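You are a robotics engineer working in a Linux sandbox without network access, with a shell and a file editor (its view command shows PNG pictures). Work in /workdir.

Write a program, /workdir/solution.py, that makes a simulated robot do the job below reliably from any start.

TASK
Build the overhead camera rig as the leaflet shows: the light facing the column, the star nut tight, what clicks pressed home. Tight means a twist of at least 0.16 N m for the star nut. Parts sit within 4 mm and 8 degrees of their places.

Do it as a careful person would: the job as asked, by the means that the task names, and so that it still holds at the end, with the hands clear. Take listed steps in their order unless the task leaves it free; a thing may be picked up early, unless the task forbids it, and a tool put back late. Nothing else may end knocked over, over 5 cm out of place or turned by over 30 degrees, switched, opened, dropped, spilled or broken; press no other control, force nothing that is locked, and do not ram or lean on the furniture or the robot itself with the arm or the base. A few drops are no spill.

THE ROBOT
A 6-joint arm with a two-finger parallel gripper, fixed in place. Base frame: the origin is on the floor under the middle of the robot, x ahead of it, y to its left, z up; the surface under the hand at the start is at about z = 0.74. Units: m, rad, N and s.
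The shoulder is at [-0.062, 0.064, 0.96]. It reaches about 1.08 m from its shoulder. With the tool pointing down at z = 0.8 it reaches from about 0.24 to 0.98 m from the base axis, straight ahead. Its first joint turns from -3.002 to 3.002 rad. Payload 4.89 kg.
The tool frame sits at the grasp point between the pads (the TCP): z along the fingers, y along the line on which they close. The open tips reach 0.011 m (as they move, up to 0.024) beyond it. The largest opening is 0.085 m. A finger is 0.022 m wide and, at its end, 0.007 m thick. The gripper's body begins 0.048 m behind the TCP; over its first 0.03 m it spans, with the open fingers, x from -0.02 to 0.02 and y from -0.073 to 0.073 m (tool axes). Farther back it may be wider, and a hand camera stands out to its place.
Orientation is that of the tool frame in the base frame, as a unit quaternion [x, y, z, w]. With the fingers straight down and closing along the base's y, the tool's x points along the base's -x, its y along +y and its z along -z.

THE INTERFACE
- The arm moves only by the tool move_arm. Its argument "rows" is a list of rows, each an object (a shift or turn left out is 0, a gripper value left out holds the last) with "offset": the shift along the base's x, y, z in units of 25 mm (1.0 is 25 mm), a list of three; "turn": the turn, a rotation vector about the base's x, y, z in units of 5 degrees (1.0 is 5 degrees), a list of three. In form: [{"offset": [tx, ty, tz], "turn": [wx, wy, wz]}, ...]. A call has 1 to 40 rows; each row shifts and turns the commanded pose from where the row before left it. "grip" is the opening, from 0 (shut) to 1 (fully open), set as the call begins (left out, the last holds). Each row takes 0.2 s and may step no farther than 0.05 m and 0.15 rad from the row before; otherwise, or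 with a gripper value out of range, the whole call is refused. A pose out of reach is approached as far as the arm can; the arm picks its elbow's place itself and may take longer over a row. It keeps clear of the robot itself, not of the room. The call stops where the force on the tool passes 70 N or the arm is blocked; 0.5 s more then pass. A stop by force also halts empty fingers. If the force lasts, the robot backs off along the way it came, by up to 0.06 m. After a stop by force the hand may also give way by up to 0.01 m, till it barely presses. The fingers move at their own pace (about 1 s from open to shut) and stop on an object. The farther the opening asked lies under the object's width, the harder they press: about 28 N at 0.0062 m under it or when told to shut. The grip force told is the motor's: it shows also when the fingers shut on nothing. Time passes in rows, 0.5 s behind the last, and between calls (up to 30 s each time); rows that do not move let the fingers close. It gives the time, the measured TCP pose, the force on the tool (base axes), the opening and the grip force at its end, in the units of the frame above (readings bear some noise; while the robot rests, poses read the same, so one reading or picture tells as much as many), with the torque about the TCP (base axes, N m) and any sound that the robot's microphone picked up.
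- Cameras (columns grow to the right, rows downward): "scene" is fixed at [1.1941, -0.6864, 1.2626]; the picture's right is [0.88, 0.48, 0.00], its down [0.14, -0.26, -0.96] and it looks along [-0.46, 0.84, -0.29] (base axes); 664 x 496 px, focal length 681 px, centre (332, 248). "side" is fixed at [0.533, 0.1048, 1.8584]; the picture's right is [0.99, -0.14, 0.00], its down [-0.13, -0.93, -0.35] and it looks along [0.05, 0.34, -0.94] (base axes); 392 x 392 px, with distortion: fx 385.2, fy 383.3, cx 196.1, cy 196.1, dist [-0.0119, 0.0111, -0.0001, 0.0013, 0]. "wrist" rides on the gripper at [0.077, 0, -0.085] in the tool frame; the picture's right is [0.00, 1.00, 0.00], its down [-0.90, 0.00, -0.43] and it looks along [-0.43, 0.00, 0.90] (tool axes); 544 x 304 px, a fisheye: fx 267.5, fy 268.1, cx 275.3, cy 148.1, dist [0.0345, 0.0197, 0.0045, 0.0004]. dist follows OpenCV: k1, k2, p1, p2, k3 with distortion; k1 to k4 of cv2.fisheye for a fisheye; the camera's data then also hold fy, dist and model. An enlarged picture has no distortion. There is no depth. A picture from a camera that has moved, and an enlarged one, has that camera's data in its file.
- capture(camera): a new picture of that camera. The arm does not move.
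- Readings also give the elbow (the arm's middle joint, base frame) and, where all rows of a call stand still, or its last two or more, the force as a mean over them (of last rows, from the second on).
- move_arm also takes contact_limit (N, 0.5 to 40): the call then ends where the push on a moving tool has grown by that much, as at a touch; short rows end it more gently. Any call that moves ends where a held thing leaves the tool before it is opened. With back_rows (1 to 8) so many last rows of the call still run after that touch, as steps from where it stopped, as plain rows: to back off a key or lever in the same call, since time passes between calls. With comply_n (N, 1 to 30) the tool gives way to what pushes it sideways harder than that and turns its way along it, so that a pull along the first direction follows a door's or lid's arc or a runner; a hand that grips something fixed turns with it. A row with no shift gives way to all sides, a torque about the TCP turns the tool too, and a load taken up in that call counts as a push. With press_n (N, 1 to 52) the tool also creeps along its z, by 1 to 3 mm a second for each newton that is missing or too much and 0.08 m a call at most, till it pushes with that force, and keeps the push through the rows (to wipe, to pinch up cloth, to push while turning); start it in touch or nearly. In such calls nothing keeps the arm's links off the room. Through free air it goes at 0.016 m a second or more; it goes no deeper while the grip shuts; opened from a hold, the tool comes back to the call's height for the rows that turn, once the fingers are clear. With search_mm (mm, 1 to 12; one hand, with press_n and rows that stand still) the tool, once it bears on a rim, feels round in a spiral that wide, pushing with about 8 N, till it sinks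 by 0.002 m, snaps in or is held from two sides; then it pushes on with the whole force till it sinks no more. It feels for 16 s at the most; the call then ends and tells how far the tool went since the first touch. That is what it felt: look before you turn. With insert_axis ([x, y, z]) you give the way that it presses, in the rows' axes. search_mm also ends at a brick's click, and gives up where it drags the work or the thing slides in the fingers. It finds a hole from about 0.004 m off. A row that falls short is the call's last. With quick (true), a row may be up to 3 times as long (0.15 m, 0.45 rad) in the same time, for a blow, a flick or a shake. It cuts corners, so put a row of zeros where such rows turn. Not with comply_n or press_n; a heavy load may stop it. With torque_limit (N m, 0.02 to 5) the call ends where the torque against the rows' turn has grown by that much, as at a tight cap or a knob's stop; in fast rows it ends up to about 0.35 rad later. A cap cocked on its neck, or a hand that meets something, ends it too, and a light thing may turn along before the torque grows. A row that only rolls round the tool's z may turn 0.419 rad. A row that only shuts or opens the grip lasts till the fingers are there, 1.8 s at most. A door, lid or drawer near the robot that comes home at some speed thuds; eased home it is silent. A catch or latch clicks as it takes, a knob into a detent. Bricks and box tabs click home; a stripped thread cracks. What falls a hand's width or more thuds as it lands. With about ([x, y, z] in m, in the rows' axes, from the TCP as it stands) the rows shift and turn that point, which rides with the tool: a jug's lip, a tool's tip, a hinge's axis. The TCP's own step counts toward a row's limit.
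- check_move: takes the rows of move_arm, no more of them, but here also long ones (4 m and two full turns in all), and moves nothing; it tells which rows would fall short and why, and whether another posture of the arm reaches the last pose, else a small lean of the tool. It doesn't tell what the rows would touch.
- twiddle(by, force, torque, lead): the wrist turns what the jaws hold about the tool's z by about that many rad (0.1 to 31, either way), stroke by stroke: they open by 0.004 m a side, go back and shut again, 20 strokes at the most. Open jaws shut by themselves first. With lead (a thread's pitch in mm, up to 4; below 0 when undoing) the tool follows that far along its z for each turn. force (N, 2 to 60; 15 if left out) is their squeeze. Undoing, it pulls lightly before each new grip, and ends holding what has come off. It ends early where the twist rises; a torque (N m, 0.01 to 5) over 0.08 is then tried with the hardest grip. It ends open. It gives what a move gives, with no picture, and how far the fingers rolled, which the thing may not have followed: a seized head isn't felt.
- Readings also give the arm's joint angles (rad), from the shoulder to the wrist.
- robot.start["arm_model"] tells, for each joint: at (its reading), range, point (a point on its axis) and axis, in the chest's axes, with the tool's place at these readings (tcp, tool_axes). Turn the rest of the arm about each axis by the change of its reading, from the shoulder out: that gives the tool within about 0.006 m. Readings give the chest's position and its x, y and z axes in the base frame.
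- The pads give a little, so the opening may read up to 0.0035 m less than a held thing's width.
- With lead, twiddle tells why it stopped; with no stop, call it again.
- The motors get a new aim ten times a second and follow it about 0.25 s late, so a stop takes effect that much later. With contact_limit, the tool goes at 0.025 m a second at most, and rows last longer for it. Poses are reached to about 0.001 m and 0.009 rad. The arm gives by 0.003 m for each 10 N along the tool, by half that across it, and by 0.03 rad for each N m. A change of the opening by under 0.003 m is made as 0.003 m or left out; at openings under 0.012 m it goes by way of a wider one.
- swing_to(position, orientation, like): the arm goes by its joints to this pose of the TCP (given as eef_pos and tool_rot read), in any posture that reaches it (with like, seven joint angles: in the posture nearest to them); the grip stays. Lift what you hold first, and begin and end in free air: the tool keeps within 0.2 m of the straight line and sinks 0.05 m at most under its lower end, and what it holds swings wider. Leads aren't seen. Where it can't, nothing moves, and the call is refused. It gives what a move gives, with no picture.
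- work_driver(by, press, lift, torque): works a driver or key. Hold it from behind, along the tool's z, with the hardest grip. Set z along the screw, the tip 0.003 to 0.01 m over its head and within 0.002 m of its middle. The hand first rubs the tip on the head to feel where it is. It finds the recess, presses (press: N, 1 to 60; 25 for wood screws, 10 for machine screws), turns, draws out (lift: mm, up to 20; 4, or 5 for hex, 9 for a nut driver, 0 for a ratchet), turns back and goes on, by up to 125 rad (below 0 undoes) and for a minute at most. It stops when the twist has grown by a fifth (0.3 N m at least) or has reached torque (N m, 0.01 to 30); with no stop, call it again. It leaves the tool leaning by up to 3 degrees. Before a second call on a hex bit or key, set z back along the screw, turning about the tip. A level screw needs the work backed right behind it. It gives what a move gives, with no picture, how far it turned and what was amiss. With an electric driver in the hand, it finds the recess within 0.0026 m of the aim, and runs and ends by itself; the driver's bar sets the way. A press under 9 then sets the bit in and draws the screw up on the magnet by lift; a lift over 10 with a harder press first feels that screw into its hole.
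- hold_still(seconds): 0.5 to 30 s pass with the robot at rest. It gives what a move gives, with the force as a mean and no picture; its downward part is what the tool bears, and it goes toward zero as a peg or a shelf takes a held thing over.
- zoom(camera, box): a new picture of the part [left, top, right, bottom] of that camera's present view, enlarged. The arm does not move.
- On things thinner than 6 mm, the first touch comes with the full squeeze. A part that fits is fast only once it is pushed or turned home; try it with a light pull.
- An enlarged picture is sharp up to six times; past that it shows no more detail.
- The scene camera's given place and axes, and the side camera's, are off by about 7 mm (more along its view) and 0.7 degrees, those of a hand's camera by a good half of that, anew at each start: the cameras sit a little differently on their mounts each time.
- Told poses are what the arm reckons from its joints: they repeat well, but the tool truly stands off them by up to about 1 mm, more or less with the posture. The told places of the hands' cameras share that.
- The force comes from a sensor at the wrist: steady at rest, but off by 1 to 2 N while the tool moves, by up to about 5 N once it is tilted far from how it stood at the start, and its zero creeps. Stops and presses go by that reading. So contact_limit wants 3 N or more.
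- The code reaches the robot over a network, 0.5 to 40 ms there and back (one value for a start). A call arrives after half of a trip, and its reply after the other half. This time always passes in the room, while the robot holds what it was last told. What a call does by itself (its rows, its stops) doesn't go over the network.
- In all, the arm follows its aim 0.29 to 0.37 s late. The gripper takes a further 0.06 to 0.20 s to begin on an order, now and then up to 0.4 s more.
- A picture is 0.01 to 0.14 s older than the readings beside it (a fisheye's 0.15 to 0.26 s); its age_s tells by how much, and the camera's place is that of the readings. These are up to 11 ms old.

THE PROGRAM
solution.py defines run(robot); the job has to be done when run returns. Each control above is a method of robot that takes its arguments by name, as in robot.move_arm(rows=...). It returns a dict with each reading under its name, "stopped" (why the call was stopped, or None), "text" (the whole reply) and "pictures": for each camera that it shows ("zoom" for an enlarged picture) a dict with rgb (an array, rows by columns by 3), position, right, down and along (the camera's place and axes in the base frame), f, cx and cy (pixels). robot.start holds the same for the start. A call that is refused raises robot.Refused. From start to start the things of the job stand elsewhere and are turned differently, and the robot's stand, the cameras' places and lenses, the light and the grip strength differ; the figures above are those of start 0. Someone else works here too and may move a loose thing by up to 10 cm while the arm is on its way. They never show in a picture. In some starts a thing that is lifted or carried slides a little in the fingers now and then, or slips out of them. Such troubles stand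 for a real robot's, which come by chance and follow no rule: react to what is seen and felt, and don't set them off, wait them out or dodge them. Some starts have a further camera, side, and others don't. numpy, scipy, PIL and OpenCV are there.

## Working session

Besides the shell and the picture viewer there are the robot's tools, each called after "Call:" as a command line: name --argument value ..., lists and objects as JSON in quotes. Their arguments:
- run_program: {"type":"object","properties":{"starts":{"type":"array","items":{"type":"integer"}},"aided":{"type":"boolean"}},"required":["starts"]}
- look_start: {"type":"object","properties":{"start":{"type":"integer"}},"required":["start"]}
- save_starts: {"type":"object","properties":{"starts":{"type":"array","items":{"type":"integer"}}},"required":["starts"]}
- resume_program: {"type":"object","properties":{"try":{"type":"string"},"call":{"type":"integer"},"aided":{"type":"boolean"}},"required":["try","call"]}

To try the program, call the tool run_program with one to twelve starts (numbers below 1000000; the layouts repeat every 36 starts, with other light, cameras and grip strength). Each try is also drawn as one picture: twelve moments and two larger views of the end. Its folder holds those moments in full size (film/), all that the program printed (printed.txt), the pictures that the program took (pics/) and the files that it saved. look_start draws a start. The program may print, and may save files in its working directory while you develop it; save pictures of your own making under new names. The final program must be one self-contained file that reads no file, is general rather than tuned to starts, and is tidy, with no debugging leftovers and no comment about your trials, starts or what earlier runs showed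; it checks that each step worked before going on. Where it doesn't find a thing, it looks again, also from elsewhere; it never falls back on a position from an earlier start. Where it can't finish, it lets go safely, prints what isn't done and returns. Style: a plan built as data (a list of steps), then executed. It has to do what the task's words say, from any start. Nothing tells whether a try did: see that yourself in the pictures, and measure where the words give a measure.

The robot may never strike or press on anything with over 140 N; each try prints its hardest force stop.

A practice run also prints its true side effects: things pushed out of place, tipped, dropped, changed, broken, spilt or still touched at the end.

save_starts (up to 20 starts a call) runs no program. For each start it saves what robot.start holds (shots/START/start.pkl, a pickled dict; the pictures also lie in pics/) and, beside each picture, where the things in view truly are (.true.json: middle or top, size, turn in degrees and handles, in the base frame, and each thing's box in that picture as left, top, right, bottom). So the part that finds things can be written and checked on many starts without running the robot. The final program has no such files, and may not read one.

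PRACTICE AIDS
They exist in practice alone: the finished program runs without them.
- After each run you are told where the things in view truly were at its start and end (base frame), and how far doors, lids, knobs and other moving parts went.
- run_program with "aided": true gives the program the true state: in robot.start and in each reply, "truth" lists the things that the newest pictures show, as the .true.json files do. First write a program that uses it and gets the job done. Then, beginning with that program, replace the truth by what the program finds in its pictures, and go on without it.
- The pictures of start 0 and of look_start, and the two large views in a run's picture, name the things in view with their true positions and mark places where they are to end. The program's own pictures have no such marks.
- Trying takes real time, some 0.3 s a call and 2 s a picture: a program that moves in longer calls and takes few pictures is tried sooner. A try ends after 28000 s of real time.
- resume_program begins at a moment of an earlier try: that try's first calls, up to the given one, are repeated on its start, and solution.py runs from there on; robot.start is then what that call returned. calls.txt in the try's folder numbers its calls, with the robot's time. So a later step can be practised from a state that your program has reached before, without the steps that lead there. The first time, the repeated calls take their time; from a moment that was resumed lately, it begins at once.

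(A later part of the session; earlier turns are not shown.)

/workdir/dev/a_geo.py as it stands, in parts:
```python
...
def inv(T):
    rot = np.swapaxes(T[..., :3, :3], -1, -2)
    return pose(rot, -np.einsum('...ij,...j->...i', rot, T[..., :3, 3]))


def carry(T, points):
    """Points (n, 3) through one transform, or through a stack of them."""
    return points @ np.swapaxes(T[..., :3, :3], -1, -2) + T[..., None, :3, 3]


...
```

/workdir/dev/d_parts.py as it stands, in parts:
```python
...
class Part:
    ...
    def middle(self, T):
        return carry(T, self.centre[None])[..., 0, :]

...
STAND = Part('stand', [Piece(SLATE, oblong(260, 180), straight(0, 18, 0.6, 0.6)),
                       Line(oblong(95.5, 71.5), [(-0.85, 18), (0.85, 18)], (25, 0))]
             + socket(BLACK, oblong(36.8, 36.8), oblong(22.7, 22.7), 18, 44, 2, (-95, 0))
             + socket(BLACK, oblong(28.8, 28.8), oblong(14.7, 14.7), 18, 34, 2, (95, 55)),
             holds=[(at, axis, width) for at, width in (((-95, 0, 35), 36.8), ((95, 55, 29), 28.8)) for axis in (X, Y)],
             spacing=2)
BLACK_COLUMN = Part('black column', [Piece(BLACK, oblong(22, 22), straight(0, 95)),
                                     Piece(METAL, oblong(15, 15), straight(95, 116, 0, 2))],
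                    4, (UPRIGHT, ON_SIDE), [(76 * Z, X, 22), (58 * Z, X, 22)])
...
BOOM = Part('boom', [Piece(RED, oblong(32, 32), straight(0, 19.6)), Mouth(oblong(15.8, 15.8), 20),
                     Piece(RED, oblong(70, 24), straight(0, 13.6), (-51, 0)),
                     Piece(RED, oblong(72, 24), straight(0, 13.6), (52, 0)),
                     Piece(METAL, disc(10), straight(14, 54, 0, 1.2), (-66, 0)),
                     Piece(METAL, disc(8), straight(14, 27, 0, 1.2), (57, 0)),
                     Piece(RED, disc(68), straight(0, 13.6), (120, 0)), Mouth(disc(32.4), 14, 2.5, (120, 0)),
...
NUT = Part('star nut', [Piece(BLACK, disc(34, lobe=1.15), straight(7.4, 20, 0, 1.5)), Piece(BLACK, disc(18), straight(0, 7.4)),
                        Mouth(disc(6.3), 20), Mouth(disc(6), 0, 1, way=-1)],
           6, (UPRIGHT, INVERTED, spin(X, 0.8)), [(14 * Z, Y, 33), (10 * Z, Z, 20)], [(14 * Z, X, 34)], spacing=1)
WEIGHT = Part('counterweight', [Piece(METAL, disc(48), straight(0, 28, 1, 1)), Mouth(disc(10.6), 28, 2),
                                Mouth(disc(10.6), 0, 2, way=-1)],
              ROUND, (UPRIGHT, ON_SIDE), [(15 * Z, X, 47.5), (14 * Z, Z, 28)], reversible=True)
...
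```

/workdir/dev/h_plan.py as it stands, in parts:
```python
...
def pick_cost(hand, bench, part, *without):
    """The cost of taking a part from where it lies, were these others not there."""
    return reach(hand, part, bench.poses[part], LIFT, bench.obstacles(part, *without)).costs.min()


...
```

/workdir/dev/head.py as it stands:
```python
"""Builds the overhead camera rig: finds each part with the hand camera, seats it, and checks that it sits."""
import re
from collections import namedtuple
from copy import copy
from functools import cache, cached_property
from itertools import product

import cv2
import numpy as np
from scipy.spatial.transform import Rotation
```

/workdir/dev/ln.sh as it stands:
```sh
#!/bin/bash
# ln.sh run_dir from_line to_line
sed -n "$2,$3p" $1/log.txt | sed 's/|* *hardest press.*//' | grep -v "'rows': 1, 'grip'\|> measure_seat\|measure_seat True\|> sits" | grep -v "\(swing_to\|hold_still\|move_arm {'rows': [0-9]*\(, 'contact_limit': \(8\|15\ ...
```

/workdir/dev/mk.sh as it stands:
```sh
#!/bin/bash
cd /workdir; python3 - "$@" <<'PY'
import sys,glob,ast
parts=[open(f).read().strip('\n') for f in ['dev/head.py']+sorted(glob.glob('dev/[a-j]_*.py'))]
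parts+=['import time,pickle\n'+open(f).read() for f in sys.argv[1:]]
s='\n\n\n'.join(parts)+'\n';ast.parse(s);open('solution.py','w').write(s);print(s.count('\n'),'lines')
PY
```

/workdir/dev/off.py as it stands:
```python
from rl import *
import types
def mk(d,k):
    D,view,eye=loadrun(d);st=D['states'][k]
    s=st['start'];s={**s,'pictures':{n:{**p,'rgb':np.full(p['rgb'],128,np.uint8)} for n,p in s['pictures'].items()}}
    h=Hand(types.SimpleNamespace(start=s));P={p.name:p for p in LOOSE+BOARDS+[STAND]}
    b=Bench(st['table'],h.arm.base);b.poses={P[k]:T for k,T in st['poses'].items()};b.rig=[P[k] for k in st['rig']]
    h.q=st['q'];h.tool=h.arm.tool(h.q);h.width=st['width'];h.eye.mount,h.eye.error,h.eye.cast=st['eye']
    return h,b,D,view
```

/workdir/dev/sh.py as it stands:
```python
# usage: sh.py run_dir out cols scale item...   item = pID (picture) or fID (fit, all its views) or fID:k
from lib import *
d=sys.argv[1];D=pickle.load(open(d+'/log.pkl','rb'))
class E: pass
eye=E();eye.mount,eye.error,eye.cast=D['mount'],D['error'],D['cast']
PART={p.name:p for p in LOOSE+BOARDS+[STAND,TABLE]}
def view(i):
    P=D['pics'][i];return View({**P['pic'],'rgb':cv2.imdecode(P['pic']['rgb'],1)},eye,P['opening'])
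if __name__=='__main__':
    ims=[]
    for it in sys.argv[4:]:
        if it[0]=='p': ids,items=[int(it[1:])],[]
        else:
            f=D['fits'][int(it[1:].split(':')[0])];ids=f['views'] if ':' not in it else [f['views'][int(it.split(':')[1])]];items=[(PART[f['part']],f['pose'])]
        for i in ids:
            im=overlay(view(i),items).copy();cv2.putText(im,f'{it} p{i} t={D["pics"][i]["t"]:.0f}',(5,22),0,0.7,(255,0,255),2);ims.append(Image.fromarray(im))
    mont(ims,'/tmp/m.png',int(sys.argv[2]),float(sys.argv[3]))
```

```bash
cd /workdir; W=210 dev/ln.sh runs/038_start50 197 376
```

```text
 478.1 = state 5 call 246
 478.1 > advance star nut #246
 491.8 fit 49 silver column [57,58] q=0.58 n=243 moved [0 -0 0.] [0 0 -0.] at [531.19 529.97 903.57] tilt 0.2
 491.8 follow silver column True [0.04 -1.08 0.02]
 491.8 > locate star nut #254
 506.2 fit 50 star nut [59,60] q=0.84 n=375 moved [-0.17 -0.05 -0.77] [0.56 0.08 0.76] at [371.23 631.47 758.11] tilt 0.7
 506.2 fit 51 star nut [59,60] q=0.79 n=382 moved [-0.18 0.02 0.2] [-0.05 0.1 0.04] at [371.05 631.49 758.31] tilt 0.6
 506.2 transfer star nut 0.77 w 0.033 z [0 0 -1.] at [0 0 27.06] stop None
 506.2 > take star nut #262
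 514.3 fit 52 star nut [59,60,61] q=0.80 n=574 moved [0.15 0.17 -0.03] [-0.31 0.04 -0.02] at [371.2 631.67 758.28] tilt 0.4
 514.3 fit 53 star nut [61] q=0.75 n=195 moved [-0.05 0.05 0.17] [-0.58 0.13 -0.] at [371.15 631.72 758.44] tilt 0.5
 521.8 fit 54 star nut [62] q=0.76 n=123 moved [0 0 -0.] [-0 0 -0.] at [371.32 632.02 783.17] tilt 0.6
 521.8 load 0.8 N moved [-0.05 0.32 0.01] [0.03 -0.58 0.35]
 521.8 > line_up star nut #273
 527.1 #275 {11} [473.2 567.9 1062.] F [0.1 1.1 -0.3] w 0 34.5 stopped in row 8: the held thing left the tool heard: thud
 527.1 ! Setback in line_up the star nut has left the fingers
 527.1 ! Setback in advance the star nut has left the fingers
 527.1 = state 6 call 275
 528.1 > look_around #276
 562.5 fit 55 stand [63,64,65,66,67,68,69] q=0.62 n=1003 moved [0.7 0.38 -0.15] [-0.03 0.21 0.02] at [597.64 462.04 761.77] tilt 0.2
 562.5 > identify #299
 562.5 fit 56 star nut [63,64,65,66,67,68,69] q=0.04 n=199 moved [-1.62 -2.29 -0.63] [4.88 -7.19 -0.79] at [530.84 527.97 947.99] tilt 8.7
 562.5 fit 57 counterweight [63,64,65,66,67,68,69] q=0.10 n=249 moved [0.65 0.49 1.75] [-2.01 0.08 2.74] at [488.26 576.7 951.87] tilt 2.2
 562.5 fit 58 camera [63,64,65,66,67,68,69] q=0.15 n=406 moved [1.17 -2.15 -1.9] [2.55 -1.71 -0.85] at [618.16 441.38 930.99] tilt 5.2
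 562.5 fit 59 microphone [63,64,65,66,67,68,69] q=0.08 n=238 moved [-1.36 -1.57 0.57] [-1.55 2.21 0.32] at [572.51 485.97 959.73] tilt 4.3
 562.5 fit 60 light [63,64,65,66,67,68,69] q=0.04 n=352 moved [1.7 0.09 -0.65] [1.76 -0.24 1.92] at [704.79 431.7 799.65] tilt 1.6
 562.5 poses {stan: [598,462,762],colu: [410,750,748],came: [743,571,773],blac: [532,531,816],silv: [532,530,904],boom: [557,505,943],ligh: [916,229,756],batt: [942,370,760],coun: [518,671,762],micr: [805,206,7
 562.5 > advance star nut #299
 589.3 fit 61 silver column [70,71] q=0.55 n=179 moved [-0 0 0.] [-0 -0 -0.] at [531.82 530.66 903.87] tilt 0.2
 589.3 follow silver column True [-0.56 0.27 0.24]
 589.3 > locate star nut #305
 589.3 > look_around #305
 621.5 fit 62 stand [72,73,74,75,76,77,78] q=0.63 n=692 moved [-1.03 -0.25 -0.25] [0.16 0.07 0.] at [596.61 461.79 761.52] tilt 0.1
 621.5 > identify #328
 621.5 fit 63 star nut [72,73,74,75,76,77,78] q=0.02 n=301 moved [-1.72 -2.3 -2.09] [0.26 -0.49 -0.94] at [529.42 527.54 946.79] tilt 0.6
 621.5 fit 64 counterweight [72,73,74,75,76,77,78] q=0.12 n=311 moved [1.01 -0.84 1.08] [-4.74 4.65 0.24] at [487.33 574.98 951.58] tilt 7.0
 621.5 fit 65 camera [72,73,74,75,76,77,78] q=0.06 n=274 moved [1.07 1.49 -0.48] [3.4 -1.53 -0.92] at [616.64 444.56 932.43] tilt 6.1
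 621.5 fit 66 microphone [72,73,74,75,76,77,78] q=0.09 n=264 moved [-3.83 -1.44 1.29] [2.06 -3.89 -0.6] at [568.71 485.64 960.59] tilt 5.1
 621.5 fit 67 light [72,73,74,75,76,77,78] q=0.09 n=370 moved [1.07 -1.93 2.] [2.94 1.9 -0.04] at [703.18 429.33 801.84] tilt 3.5
 621.5 poses {stan: [597,462,762],colu: [410,750,748],came: [742,570,772],blac: [531,530,816],silv: [531,530,904],boom: [556,504,944],ligh: [915,229,755],batt: [940,369,761],coun: [517,671,759],wind: [827,370,7
 658.5 fit 68 star nut [79,80] q=0.37 n=401 moved [1.34 -1.23 1.5] [-1.42 -5.41 1.88] at [546.04 617.79 753.55] tilt 27.7
 658.5 fit 69 star nut [79,80] q=0.60 n=402 moved [-0.07 0.01 0.13] [0.09 0.11 0.15] at [543.02 616.92 755.96] tilt 89.8
 658.5 transfer star nut inf w 0.033 z [0 0 -1.] at [0 0 35.06] stop None
 658.5 > clear_for star nut #337
 658.5 > drag star nut #337
 658.5 > locate star nut #337
 676.4 fit 70 star nut [81,82] q=0.56 n=322 moved [-0.66 -0.47 -0.01] [-0.1 -0.51 -0.31] at [542.36 616.45 755.94] tilt 89.4
 676.4 fit 71 star nut [81,82] q=0.61 n=324 moved [0.15 0.03 0.09] [0 -0.68 -0.25] at [543.45 617.11 755.76] tilt 89.7
 700.1 #351 {15,cl: 4} [527.5 623.8 794.5] F [0.5 1.6 -0.8] w 0 35.5 STOP14 
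 701.6 #352 {4,press_n: 6.4} [526.5 624.3 793.6] F [-2.8 1.6 5.8] w 0 36.1 
 707.9 #353 {28,press_n: 6.4} [433.3 569 764.4] F [3.7 4.2 5.6] w 0 35.7 
 710.2 #354 {8,press_n: 1.0} [432.7 568.4 764.4] F [1.3 2 0.6] w 0 35.2 
 711.5 = state 7 call 355
 711.5 > advance star nut #355
 725.7 fit 72 silver column [83,84] q=0.57 n=190 moved [0 -0 -0.] [0 0 0.] at [531.46 529.63 904.12] tilt 0.2
 725.7 follow silver column True [0.48 -0.39 0.24]
 725.7 > locate star nut #364
 740.3 fit 73 star nut [85,86] q=0.01 n=423 moved [-0.69 1.88 -1.36] [1.93 14.81 1.79] at [485.61 585.98 754.4] tilt 101.6
 740.3 fit 74 star nut [85,86] q=0.21 n=261 moved [1.14 0.96 -1.18] [-5.77 0.26 1.15] at [510.35 610.75 776.41] tilt 88.3
 740.3 > look_around #371
 784 fit 75 stand [87,88,89,90,91,92,93] q=0.59 n=958 moved [0.88 0.12 0.21] [0.01 0.04 0.03] at [597.49 461.91 761.73] tilt 0.2
 784 > identify #397
 784 fit 76 star nut [87,88,89,90,91,92,93] q=0.03 n=420 moved [-1.17 -2.67 0.84] [2.22 -3.94 -4.57] at [531.39 526.95 950.24] tilt 4.4
 784 fit 77 counterweight [87,88,89,90,91,92,93] q=0.12 n=384 moved [0.8 0.81 0.74] [0.48 -0.75 1.27] at [488.44 576.31 951.65] tilt 3.3
 784 fit 78 camera [87,88,89,90,91,92,93] q=0.09 n=328 moved [0.39 -1.82 0.19] [2.61 0.62 1.19] at [617.59 441.17 933.83] tilt 5.8
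 784 fit 79 microphone [87,88,89,90,91,92,93] q=0.05 n=250 moved [-0.9 -3.61 1.68] [0.46 -1.25 0.33] at [573.15 483.36 961.6] tilt 3.1
 784 fit 80 light [87,88,89,90,91,92,93] q=0.04 n=355 moved [2.37 0.96 -0.79] [0.74 -0.11 -0.67] at [705.42 432.39 799.17] tilt 0.7
 784 poses {stan: [597,462,762],colu: [410,750,748],came: [743,572,771],blac: [532,530,817],silv: [532,530,904],boom: [557,504,944],ligh: [916,228,755],batt: [942,369,759],micr: [804,205,758],coun: [179,737,769
 784 > look_around #397
 840.2 fit 81 stand [94,95,96,97,98,99,100] q=0.63 n=801 moved [-0.13 -0.77 0.04] [0.01 -0.14 -0.01] at [597.36 461.15 761.77] tilt 0.0
 840.2 > identify #420
 840.2 fit 82 star nut [94,95,96,97,98,99,100] q=0.10 n=256 moved [-0.22 -0.63 -0.9] [2.87 0.41 0.98] at [531.78 528.21 948.38] tilt 3.0
 840.2 fit 83 counterweight [94,95,96,97,98,99,100] q=0.10 n=278 moved [1.65 -2.61 -1.85] [3.9 1.02 1.69] at [488.72 572.12 948.83] tilt 7.1
 840.2 fit 84 camera [94,95,96,97,98,99,100] q=0.05 n=380 moved [-0.39 1.58 -0.6] [-1.31 -0.74 -0.05] at [616.27 443.79 933.12] tilt 1.7
 840.2 fit 85 microphone [94,95,96,97,98,99,100] q=0.08 n=124 moved [-2.67 -0.72 0.59] [0.03 -3.3 0.11] at [570.78 485.47 960.49] tilt 2.9
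 840.2 fit 86 light [94,95,96,97,98,99,100] q=0.09 n=451 moved [-0.5 0.58 0.29] [-0.23 1.28 -0.6] at [702.31 431.22 800.53] tilt 1.3
 840.2 poses {stan: [597,461,762],colu: [410,750,748],came: [742,571,771],blac: [532,530,817],silv: [532,529,904],boom: [557,503,944],ligh: [915,228,755],batt: [941,369,760],coun: [518,671,760],star: [544,617,7
 876.9 fit 87 star nut [101,102] q=0.70 n=375 moved [-0.23 -0.22 -1.91] [0.34 -0.84 -0.36] at [543.42 616.85 755.61] tilt 89.9
 876.9 fit 88 star nut [101,102] q=0.67 n=268 moved [0.13 -0 -0.04] [-0.12 0.03 -0.06] at [543.55 616.85 755.57] tilt 90.0
 876.9 transfer star nut inf w 0.033 z [0 0 -1.] at [0 0 35.06] stop None
 876.9 > clear_for star nut #427
 876.9 > drag star nut #427
 876.9 > locate star nut #427
 897.3 fit 89 star nut [103,104] q=0.64 n=327 moved [-0.23 0.03 0.26] [0.58 -0.31 -0.29] at [543.32 616.88 755.83] tilt 89.4
 897.3 fit 90 star nut [103,104] q=0.61 n=328 moved [0.04 -0.07 0.16] [-0.05 -0.06 0.06] at [543.32 616.79 756.] tilt 89.6
 900.6 ! Setback in drag there is no free way
 900.6 ! Setback in clear_for there is no free way
 900.6 ! Setback in advance there is no free way
 900.6 = state 8 call 436
 900.6 > advance star nut #436
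 919.9 fit 91 silver column [105,106] q=0.56 n=224 moved [-0 0 0.] [-0 -0 -0.] at [531.87 530.69 903.97] tilt 0.2
 919.9 follow silver column True [-0.07 1.77 -0.31]
 919.9 > locate star nut #444
 937.7 fit 92 star nut [107,108] q=0.74 n=379 moved [-0.03 0.3 -0.11] [-0.4 0.3 0.13] at [543.29 617.09 755.9] tilt 90.1
 937.7 fit 93 star nut [107,108] q=0.69 n=375 moved [0.24 -0.01 -0.12] [-0.03 0.03 -0.04] at [543.51 617.08 755.8] tilt 90.1
 937.7 transfer star nut inf w 0.033 z [0 0 -1.] at [0 0 35.06] stop None
 937.7 > clear_for star nut #452
 937.7 > drag star nut #452
 937.7 > locate star nut #452
 960.6 fit 94 star nut [109,110] q=0.59 n=350 moved [-0.09 -0.11 0.08] [0.98 -0.62 -1.] at [543.42 616.97 755.88] tilt 89.1
 960.6 fit 95 star nut [109,110] q=0.61 n=333 moved [0.03 -0.01 0.06] [0.05 -0.09 0.02] at [543.27 616.97 755.85] tilt 89.8
 981.4 #468 {15,cl: 4} [531.5 625.8 796.5] F [0.7 1.5 -1.1] w 0 35.6 STOP14 
 982.9 #469 {4,press_n: 6.4} [531.4 626.4 796.6] F [0 1.3 8.] w 0 34.8 
 989.1 #470 {28,press_n: 6.4} [437.4 570.8 764.4] F [4.3 3.6 5.7] w 0 35 
 991.4 #471 {8,press_n: 1.0} [436.2 570.3 764.5] F [0.9 1.4 0.8] w 0 35.3 
 992.7 = state 9 call 472
 992.7 > advance star nut #472
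1009.7 fit 96 silver column [111,112] q=0.51 n=242 moved [0 -0 -0.] [0 0 0.] at [531.11 530.03 903.8] tilt 0.1
1009.7 follow silver column True [-0.76 -0.66 -0.17]
1009.7 > locate star nut #482
1026 fit 97 star nut [113,114] q=0.09 n=458 moved [-1.42 -1.03 3.75] [0.12 0.5 -0.48] at [484.69 582.94 759.59] tilt 90.1
1026 fit 98 star nut [113,114] q=0.33 n=167 moved [-0.06 -0.06 0.15] [-0.64 -0.38 0.36] at [506.28 550.79 777.23] tilt 5.9
1047.7 fit 99 star nut [115,116] q=0.12 n=381 moved [1.13 0.29 -3.74] [3.27 0.25 3.57] at [507.42 551.07 773.5] tilt 3.3
1047.7 fit 100 star nut [115,116] q=0.09 n=377 moved [0.02 -0.21 -0.16] [-0.41 1.03 2.09] at [507.44 550.86 773.34] tilt 2.8
1047.7 > look_around #501
1081.7 fit 101 stand [117,118,119,120,121,122,123] q=0.59 n=919 moved [0.38 0.93 0.07] [-0 0.07 -0.01] at [597.74 462.07 761.83] tilt 0.1
1081.7 > identify #524
1081.7 fit 102 star nut [117,118,119,120,121,122,123] q=0.03 n=296 moved [-0.73 -2.27 0.8] [-3.15 -1.69 -0.47] at [531.01 528.64 949.75] tilt 3.4
1081.7 fit 103 counterweight [117,118,119,120,121,122,123] q=0.13 n=245 moved [1.07 0.58 2.18] [-0.27 -0.2 0.96] at [488.01 577.49 952.56] tilt 2.9
1081.7 fit 104 camera [117,118,119,120,121,122,123] q=0.07 n=205 moved [1.66 -0.8 -2.17] [0.75 -2.25 -1.62] at [617.85 443.27 931.18] tilt 3.3
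1081.7 fit 105 microphone [117,118,119,120,121,122,123] q=0.07 n=260 moved [-0.1 0.36 -0.39] [-1.76 3.11 -0.54] at [573.01 488.51 959.15] tilt 5.1
1081.7 fit 106 light [117,118,119,120,121,122,123] q=0.04 n=346 moved [-0.61 0.31 0.21] [0.37 1.67 -0.78] at [702.63 431.86 800.4] tilt 1.8
1081.7 poses {stan: [598,462,762],colu: [410,750,748],came: [743,571,773],blac: [532,531,817],silv: [532,531,904],boom: [557,505,944],ligh: [916,229,756],batt: [942,369,761],micr: [805,206,758],coun: [179,737,7
1081.7 > look_around #524
1139 fit 107 stand [124,125,126,127,128,129,130] q=0.62 n=880 moved [-0.3 -0.94 0.03] [0.01 -0.09 0.04] at [597.43 461.14 761.86] tilt 0.0
1139 > identify #547
1139 fit 108 star nut [124,125,126,127,128,129,130] q=0.12 n=302 moved [1.53 -0.23 0.85] [2.69 -1.89 2.92] at [532.62 529.66 949.73] tilt 3.4
1139 fit 109 counterweight [124,125,126,127,128,129,130] q=0.10 n=280 moved [1.76 -3.27 -1.96] [2.71 0.59 -0.13] at [488.01 572.58 948.29] tilt 5.8
1139 fit 110 camera [124,125,126,127,128,129,130] q=0.05 n=361 moved [-0.02 2.34 -1.31] [0.24 -1.7 -0.19] at [615.6 445.45 932.1] tilt 2.8
1139 fit 111 microphone [124,125,126,127,128,129,130] q=0.09 n=213 moved [-3.93 -0.88 1.07] [1.09 -1.96 -0.15] at [568.53 486.28 960.62] tilt 3.6
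1139 fit 112 light [124,125,126,127,128,129,130] q=0.09 n=449 moved [-1.11 1.33 -0.12] [0.74 1.6 -0.47] at [701.78 432.01 800.26] tilt 1.7
1139 poses {stan: [597,461,762],colu: [410,750,748],came: [742,571,772],blac: [532,530,817],silv: [531,530,904],boom: [556,504,944],ligh: [915,228,755],batt: [941,369,760],star: [534,610,754],coun: [518,671,760
1179.8 fit 113 star nut [131,132] q=0.74 n=390 moved [-0.25 -0.11 -1.63] [0.13 -0.7 0.66] at [533.84 609.89 752.16] tilt 41.0
1179.8 fit 114 star nut [131,132] q=0.70 n=371 moved [0.12 0.08 0.23] [-0.16 -0.1 -0.18] at [533.96 610 752.45] tilt 41.1
1179.8 transfer star nut inf w 0.033 z [0 0 -1.] at [0 0 35.06] stop None
1179.8 transfer star nut inf w 0.033 z [0 0 -1.] at [0 0 35.06] stop None
1179.8 > clear_for star nut #556
1179.8 > drag star nut #556
1179.8 > locate star nut #556
1197.5 fit 115 star nut [133,134] q=0.74 n=387 moved [-0.53 -0.41 -0.2] [0.04 0.02 0.01] at [533.43 609.6 752.25] tilt 41.1
1197.5 fit 116 star nut [133,134] q=0.70 n=389 moved [-0.11 0.08 0.17] [-0.01 0.04 -0.01] at [533.28 609.67 752.49] tilt 41.1
1219.1 #569 {15,cl: 4} [526.2 619.1 792.4] F [-0.7 -0.4 0.2] w 0 31.6 STOP15 
1220.6 #570 {4,press_n: 6.4} [526 619.6 792.3] F [-2.3 -0.6 6.2] w 0 31.8 
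1226.6 #571 {28,press_n: 6.4} [457.3 584.3 777.6] F [-0.1 -0.8 0.3] w 0 31.5 stopped in row 24: the arm was blocked (forearm on something outside) the forearm leant on something,up to 79 N
1228.9 #572 {8,press_n: 1.0} [457.1 584.4 773.6] F [0.7 -0.3 -0.4] w 0 31.4 
1230.2 = state 10 call 573
```

```bash
cd /workdir; W=210 dev/ln.sh runs/038_start50 376 500 | grep -v "fit [0-9]* \(counter\|camera\|micro\|light\)"; cat runs/038_start50/printed.txt | tail -20; ls runs/038_start50; python3 dev/sh.py runs/038_start50 3 1.0 p79 p80 p107 p108 p131 p132
```

```text
1230.2 = state 10 call 573
1230.2 > advance star nut #573
1253 fit 117 silver column [135,136] q=0.15 n=198 moved [-0 0 0.] [-0 -0 -0.] at [531.09 529.97 903.88] tilt 0.1
1253 follow silver column False [0 0 0.]
1253 > measure_stand #584
1270.7 fit 118 stand [137,138] q=0.11 n=421 moved [1.17 1.39 0.12] [0.02 0 -1.73] at [598.61 462.52 762.12] tilt 0.0
1270.7 fit 119 stand [137,138] q=0.75 n=363 moved [-0.01 0.01 -0.33] [0.1 -0.04 -0.] at [599.54 492.63 761.67] tilt 0.1
1270.7 fit 120 stand [137,138] q=0.44 n=371 moved [-4.32 2.15 -0.12] [0.1 -0.02 0.25] at [603.48 490.2 761.88] tilt 0.1
1295.3 fit 121 silver column [139,140,141] q=0.45 n=382 moved [-0 -0 -0.] [0 -0 0.] at [519.42 543.72 903.35] tilt 0.2
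1295.3 follow silver column True [0.41 -0.26 -0.4]
1295.3 > locate star nut #606
1320.8 fit 122 star nut [142,143] q=0.08 n=403 moved [1.57 0.16 0.16] [0.12 -2.07 -3.89] at [477.69 576.83 752.65] tilt 39.3
1320.8 fit 123 star nut [142,143] q=0.42 n=117 moved [-0.1 -0.21 0.57] [0.07 -4.65 -0.21] at [507.33 616.74 756.] tilt 48.5
1320.8 transfer star nut 4.2 w 0.033 z [0 0 -1.] at [0 0 35.06] stop None
1320.8 > take star nut #616
1342.3 fit 124 star nut [142,143,144] q=0.31 n=307 moved [-0.2 0.18 -0.2] [0.85 -1.76 0.72] at [507.13 616.92 755.8] tilt 50.4
1342.3 fit 125 star nut [144] q=0.24 n=192 moved [0.03 0.08 -0.] [0.1 0.17 0.12] at [507.15 617 755.8] tilt 50.3
1342.3 ! Setback in take the star nut has moved
1342.3 ! Setback in advance the star nut has moved
1342.3 = state 11 call 622
1342.3 > look_around #622
1386.5 fit 126 stand [145,146,147,148,149,150,151] q=0.62 n=1000 moved [0.61 0.41 0.34] [0.03 -0.02 -0.01] at [600.16 493.04 762.01] tilt 0.1
1386.5 > identify #648
1386.5 fit 127 star nut [145,146,147,148,149,150,151] q=0.01 n=211 moved [-0.28 -1.5 -0.02] [0.4 -2.25 1.69] at [519.79 542.48 948.66] tilt 2.2
1386.5 poses {stan: [600,493,762],colu: [410,750,748],came: [743,571,774],blac: [520,544,817],silv: [520,544,904],boom: [550,525,944],ligh: [916,229,756],batt: [942,369,760],micr: [805,206,759],coun: [178,737,7
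1386.5 = state 12 call 648
1386.5 > advance star nut #648
1417.9 fit 132 silver column [152,153] q=0.54 n=265 moved [-0 0 0.] [-0 -0 0.] at [519.18 543.7 903.92] tilt 0.1
1417.9 follow silver column True [-0.81 -0.38 0.24]
1417.9 > locate star nut #655
1417.9 > look_around #655
1459.2 fit 133 stand [154,155,156,157,158,159,160] q=0.57 n=890 moved [-0.29 -0.98 -0.27] [-0.09 0.04 0.05] at [599.86 492.06 761.74] tilt 0.0
1459.2 > identify #678
1459.2 fit 134 star nut [154,155,156,157,158,159,160] q=0.04 n=353 moved [0 -2.09 0.26] [2.26 0.91 -0.34] at [518.94 540.82 948.88] tilt 2.4
1459.2 poses {stan: [600,492,762],colu: [410,750,748],came: [742,570,771],blac: [520,543,817],silv: [519,543,904],boom: [549,524,944],ligh: [915,228,755],batt: [941,369,760],coun: [518,671,761],star: [508,615,7
1497.4 fit 139 star nut [161,162] q=0.49 n=378 moved [-1.23 0.13 -0.64] [0.4 0.75 0.06] at [506.62 615.36 753.23] tilt 41.5
1497.4 fit 140 star nut [161,162] q=0.46 n=379 moved [-0.11 0.03 0.16] [-0.01 -0.01 0.15] at [506.5 615.39 753.38] tilt 41.5
1497.4 transfer star nut inf w 0.033 z [0 0 -1.] at [0 0 35.06] stop None
1497.4 transfer star nut inf w 0.033 z [0 0 -1.] at [0 0 35.06] stop None
1497.4 > clear_for star nut #687
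1497.4 > set_aside counterweight #687
1497.4 > locate counterweight #687
1511.7 transfer counterweight 4.17 w 0.0475 z [-0.13 -0.48 -0.87] at [1.97 7.36 28.2] stop (array([210.,-250.,8.]),array([0.,0.,1.]))
1511.7 > take counterweight #695
1531.4 load 2.2 N moved [-2.23 0.38 1.74] [0.21 -4.61 0.11]
1531.4 > set_down #706
1547 load 2.7 N moved [3.14 -0 -1.41] [-0.04 3.96 -0.07]
1551.6 #714 {15,cl: 3} [707.3 327.3 776.5] F [-0.1 0.4 -3.3] w 0.0477 43.1 STOP12 
1554.4 = state 13 call 716
1554.4 > advance star nut #716
1571.2 fit 147 silver column [168,169] q=0.40 n=213 moved [-0 -0 0.] [0 -0 -0.] at [520.52 544.33 903.6] tilt 0.1
1571.2 follow silver column True [1.59 1.45 -0.03]
1571.2 > locate star nut #725
1596 fit 148 star nut [170,171] q=0.41 n=385 moved [0.12 -0.2 -0.94] [0.01 0.05 -0.16] at [506.62 615.2 752.44] tilt 41.4
1596 fit 149 star nut [170,171] q=0.40 n=385 moved [-0.21 0.06 0.29] [-0.01 0.06 0.16] at [506.41 615.26 752.73] tilt 41.4
1619.4 fit 150 star nut [172,173] q=0.84 n=336 moved [0.52 0.74 0.22] [0.26 -0.03 0.63] at [506.94 616 752.95] tilt 41.3
1619.4 fit 151 star nut [172,173] q=0.80 n=336 moved [-0 0.04 -0.02] [0.08 -0.09 -0.08] at [506.94 616.04 752.94] tilt 41.3
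1619.4 transfer star nut 8.17 w 0.033 z [0.35 -0.61 -0.71] at [-7.45 12.9 28.89] stop (array([-375.,-238.,8.]),array([0.,0.,1.]))
1619.4 > take star nut #745
1638.4 fit 152 star nut [172,173,174] q=0.69 n=522 moved [-0.32 -0.29 0.02] [0.08 -0.06 -0.14] at [506.62 615.75 752.96] tilt 41.3
1638.4 fit 153 star nut [174] q=0.35 n=185 moved [-0.14 0.12 0.35] [-0.17 0.02 -0.16] at [506.48 615.87 753.31] tilt 41.4
1645.7 fit 154 star nut [175] q=0.25 n=117 moved [-0 0 -0.] [-0 0 -0.] at [506.25 615.98 777.75] tilt 39.5
1645.7 load -0.1 N moved [0.34 0.41 0.24] [0.1 2.43 0.27]
1645.7 > set_down #757
1657.4 fit 155 star nut [176] q=0.84 n=114 moved [-0 0 -0.] [-0 -0 0.] at [297.94 741.76 782.45] tilt 0.5
1657.4 load 1.4 N moved [-1.02 -0.72 -0.49] [-0.21 0.05 -0.3]
1661.9 #763 {15,cl: 3} [286.3 737.5 778.6] F [1.4 2.7 -0.9] w 0.0327 44 STOP12 
1664.5 = state 14 call 765
1664.5 > advance star nut #765
1681.9 fit 156 silver column [177,178] q=0.51 n=226 moved [-0 0 -0.] [-0 -0 -0.] at [519.07 544.43 903.63] tilt 0.1
1681.9 follow silver column True [-1.45 0.1 0.03]
1681.9 > locate star nut #774
1695.4 fit 157 star nut [179,180] q=0.85 n=375 moved [0.11 -0.22 -1.01] [0.93 -0.1 0.04] at [299.5 741.51 757.75] tilt 0.8
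1695.4 fit 158 star nut [179,180] q=0.82 n=375 moved [0.11 -0.18 0.23] [-0.18 0.01 0.08] at [299.61 741.33 757.98] tilt 0.6
1695.4 transfer star nut 2.5 w 0.033 z [0 0 -1.] at [0 0 35.06] stop None
1695.4 > take star nut #781
setback: the black column has left the fingers
setback: the star nut has left the fingers
setback: there is no free way
setback: the star nut has moved
setback: there is no free way
cpu 435
calls.txt
film
film.png
log.pkl
log.txt
pics
printed.txt
solution.py
```

View /tmp/m.png

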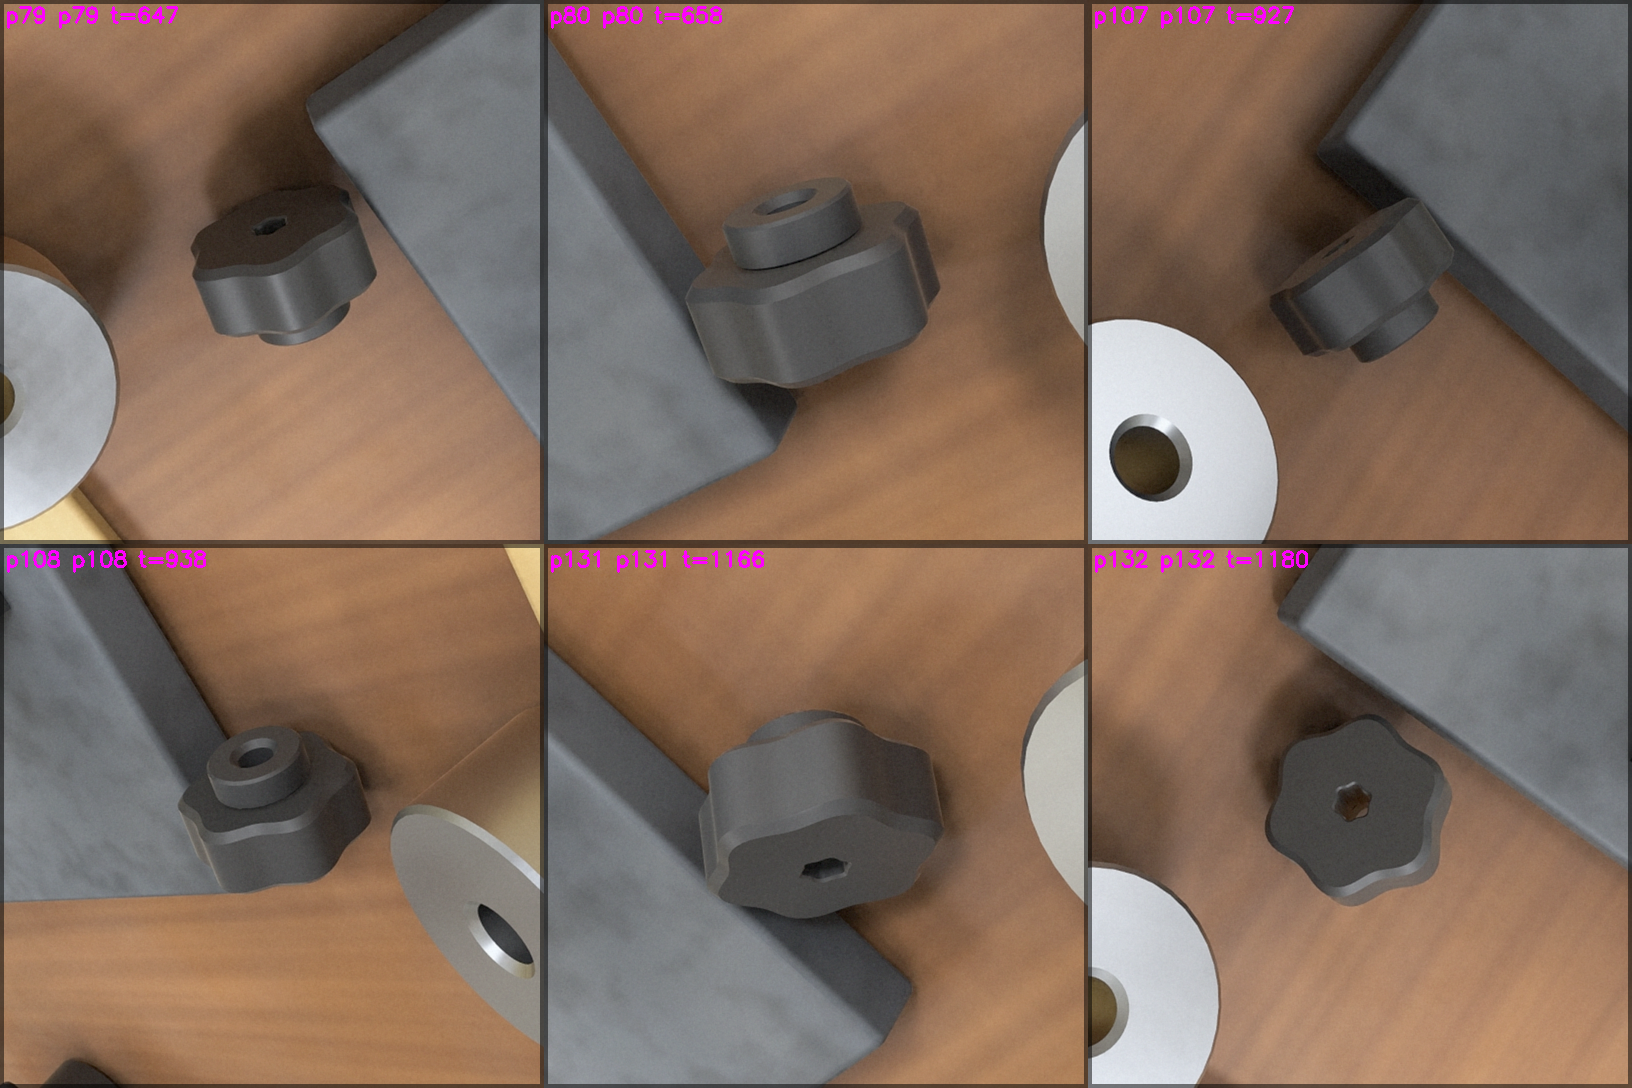

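```bash
cd /workdir; dev/mk.sh dev/log.py; cat > /tmp/t.py <<'E'
import sys; sys.path.insert(0,'/workdir/dev')
from off import *
np.set_printoptions(precision=3,suppress=True,linewidth=200)
for k,f in ((8,90),(9,116),(12,140)):
    h,b,D,view=mk('runs/038_start50',k)
    b.poses[NUT]=D['fits'][f]['pose']
    print(k,{p.name:(carry(inv(b.table),p.middle(T)[None])[0]*1000).round().tolist() for p,T in b.poses.items() if p in (NUT,STAND,WEIGHT,BOOM,BLACK_COLUMN)})
    print(' all',pick_cost(h,b,NUT),'w/o weight',pick_cost(h,b,NUT,WEIGHT),'w/o stand',pick_cost(h,b,NUT,STAND),'w/o boom',pick_cost(h,b,NUT,BOOM),'w/o rig',pick_cost(h,b,NUT,*b.rig),'w/o rig+w',pick_cost(h,b,NUT,WEIGHT,*b.rig))
E
python3 /tmp/t.py; cat dev/rl.py | head -30
```

```text
2447 lines
8 {'stand': [34.0, -226.0, 22.0], 'black column': [-61.0, -223.0, 77.0], 'boom': [-24.0, -224.0, 204.0], 'counterweight': [-170.0, -133.0, 20.0], 'star nut': [-114.0, -154.0, 16.0]}
 all inf w/o weight inf w/o stand inf w/o boom 1.9397141890693101 w/o rig 0.34307964871923624 w/o rig+w 0.20453720631872785
9 {'stand': [34.0, -226.0, 22.0], 'black column': [-61.0, -223.0, 77.0], 'boom': [-26.0, -223.0, 204.0], 'counterweight': [-170.0, -133.0, 20.0], 'star nut': [-116.0, -166.0, 12.0]}
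 all inf w/o weight 4.078101582968923 w/o stand inf w/o boom inf w/o rig 0.784585097897081 w/o rig+w 0.3991242373018707
12 {'stand': [14.0, -201.0, 22.0], 'black column': [-79.0, -221.0, 77.0], 'boom': [-44.0, -214.0, 204.0], 'counterweight': [-457.0, -327.0, 25.0], 'star nut': [-139.0, -181.0, 13.0]}
 all 2.0809557458913255 w/o weight 2.0809557458913255 w/o stand 1.390042656504722 w/o boom 1.399356783883924 w/o rig 1.037050672188575 w/o rig+w 1.037050672188575
import sys;sys.argv=['x','runs/033_start1']
from lib import *
class E: pass
def loadrun(d):
    D=pickle.load(open(d+'/log.pkl','rb'));eye=E();eye.mount,eye.error,eye.cast=D['mount'],D['error'],D['cast']
    return D,(lambda i:View({**D['pics'][i]['pic'],'rgb':cv2.imdecode(D['pics'][i]['pic']['rgb'],1)},eye,D['pics'][i]['opening'])),eye
def mk(z,d=36,top=40.5,ins=7.3,sh=30): return Part('w',[Piece(BLUE,disc(d),straight(0,z-.3)),Piece(BLUE,disc(d),[(0,z+.3),(0,sh),(ins,top)]),Mouth(disc(16.6),0,2,way=-1)],ROUND)
if __name__=='__main__':
  S=[]
  for d in ('runs/033_start1','runs/033_start12','runs/033_start0'):
    D,view,eye=loadrun(d);f=[f for f in D['fits'] if f['part']=='windscreen' and len(f['views'])==3][0];S.append((f['pose'],[view(i) for i in f['views']]))
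  for z in (17,18,19,20,21,22,23):
    P=mk(z);print(z,[round(refine(P,T,V,blurs=FINE,tie=leeway(.7,.5)).quality,2) for T,V in S])
```

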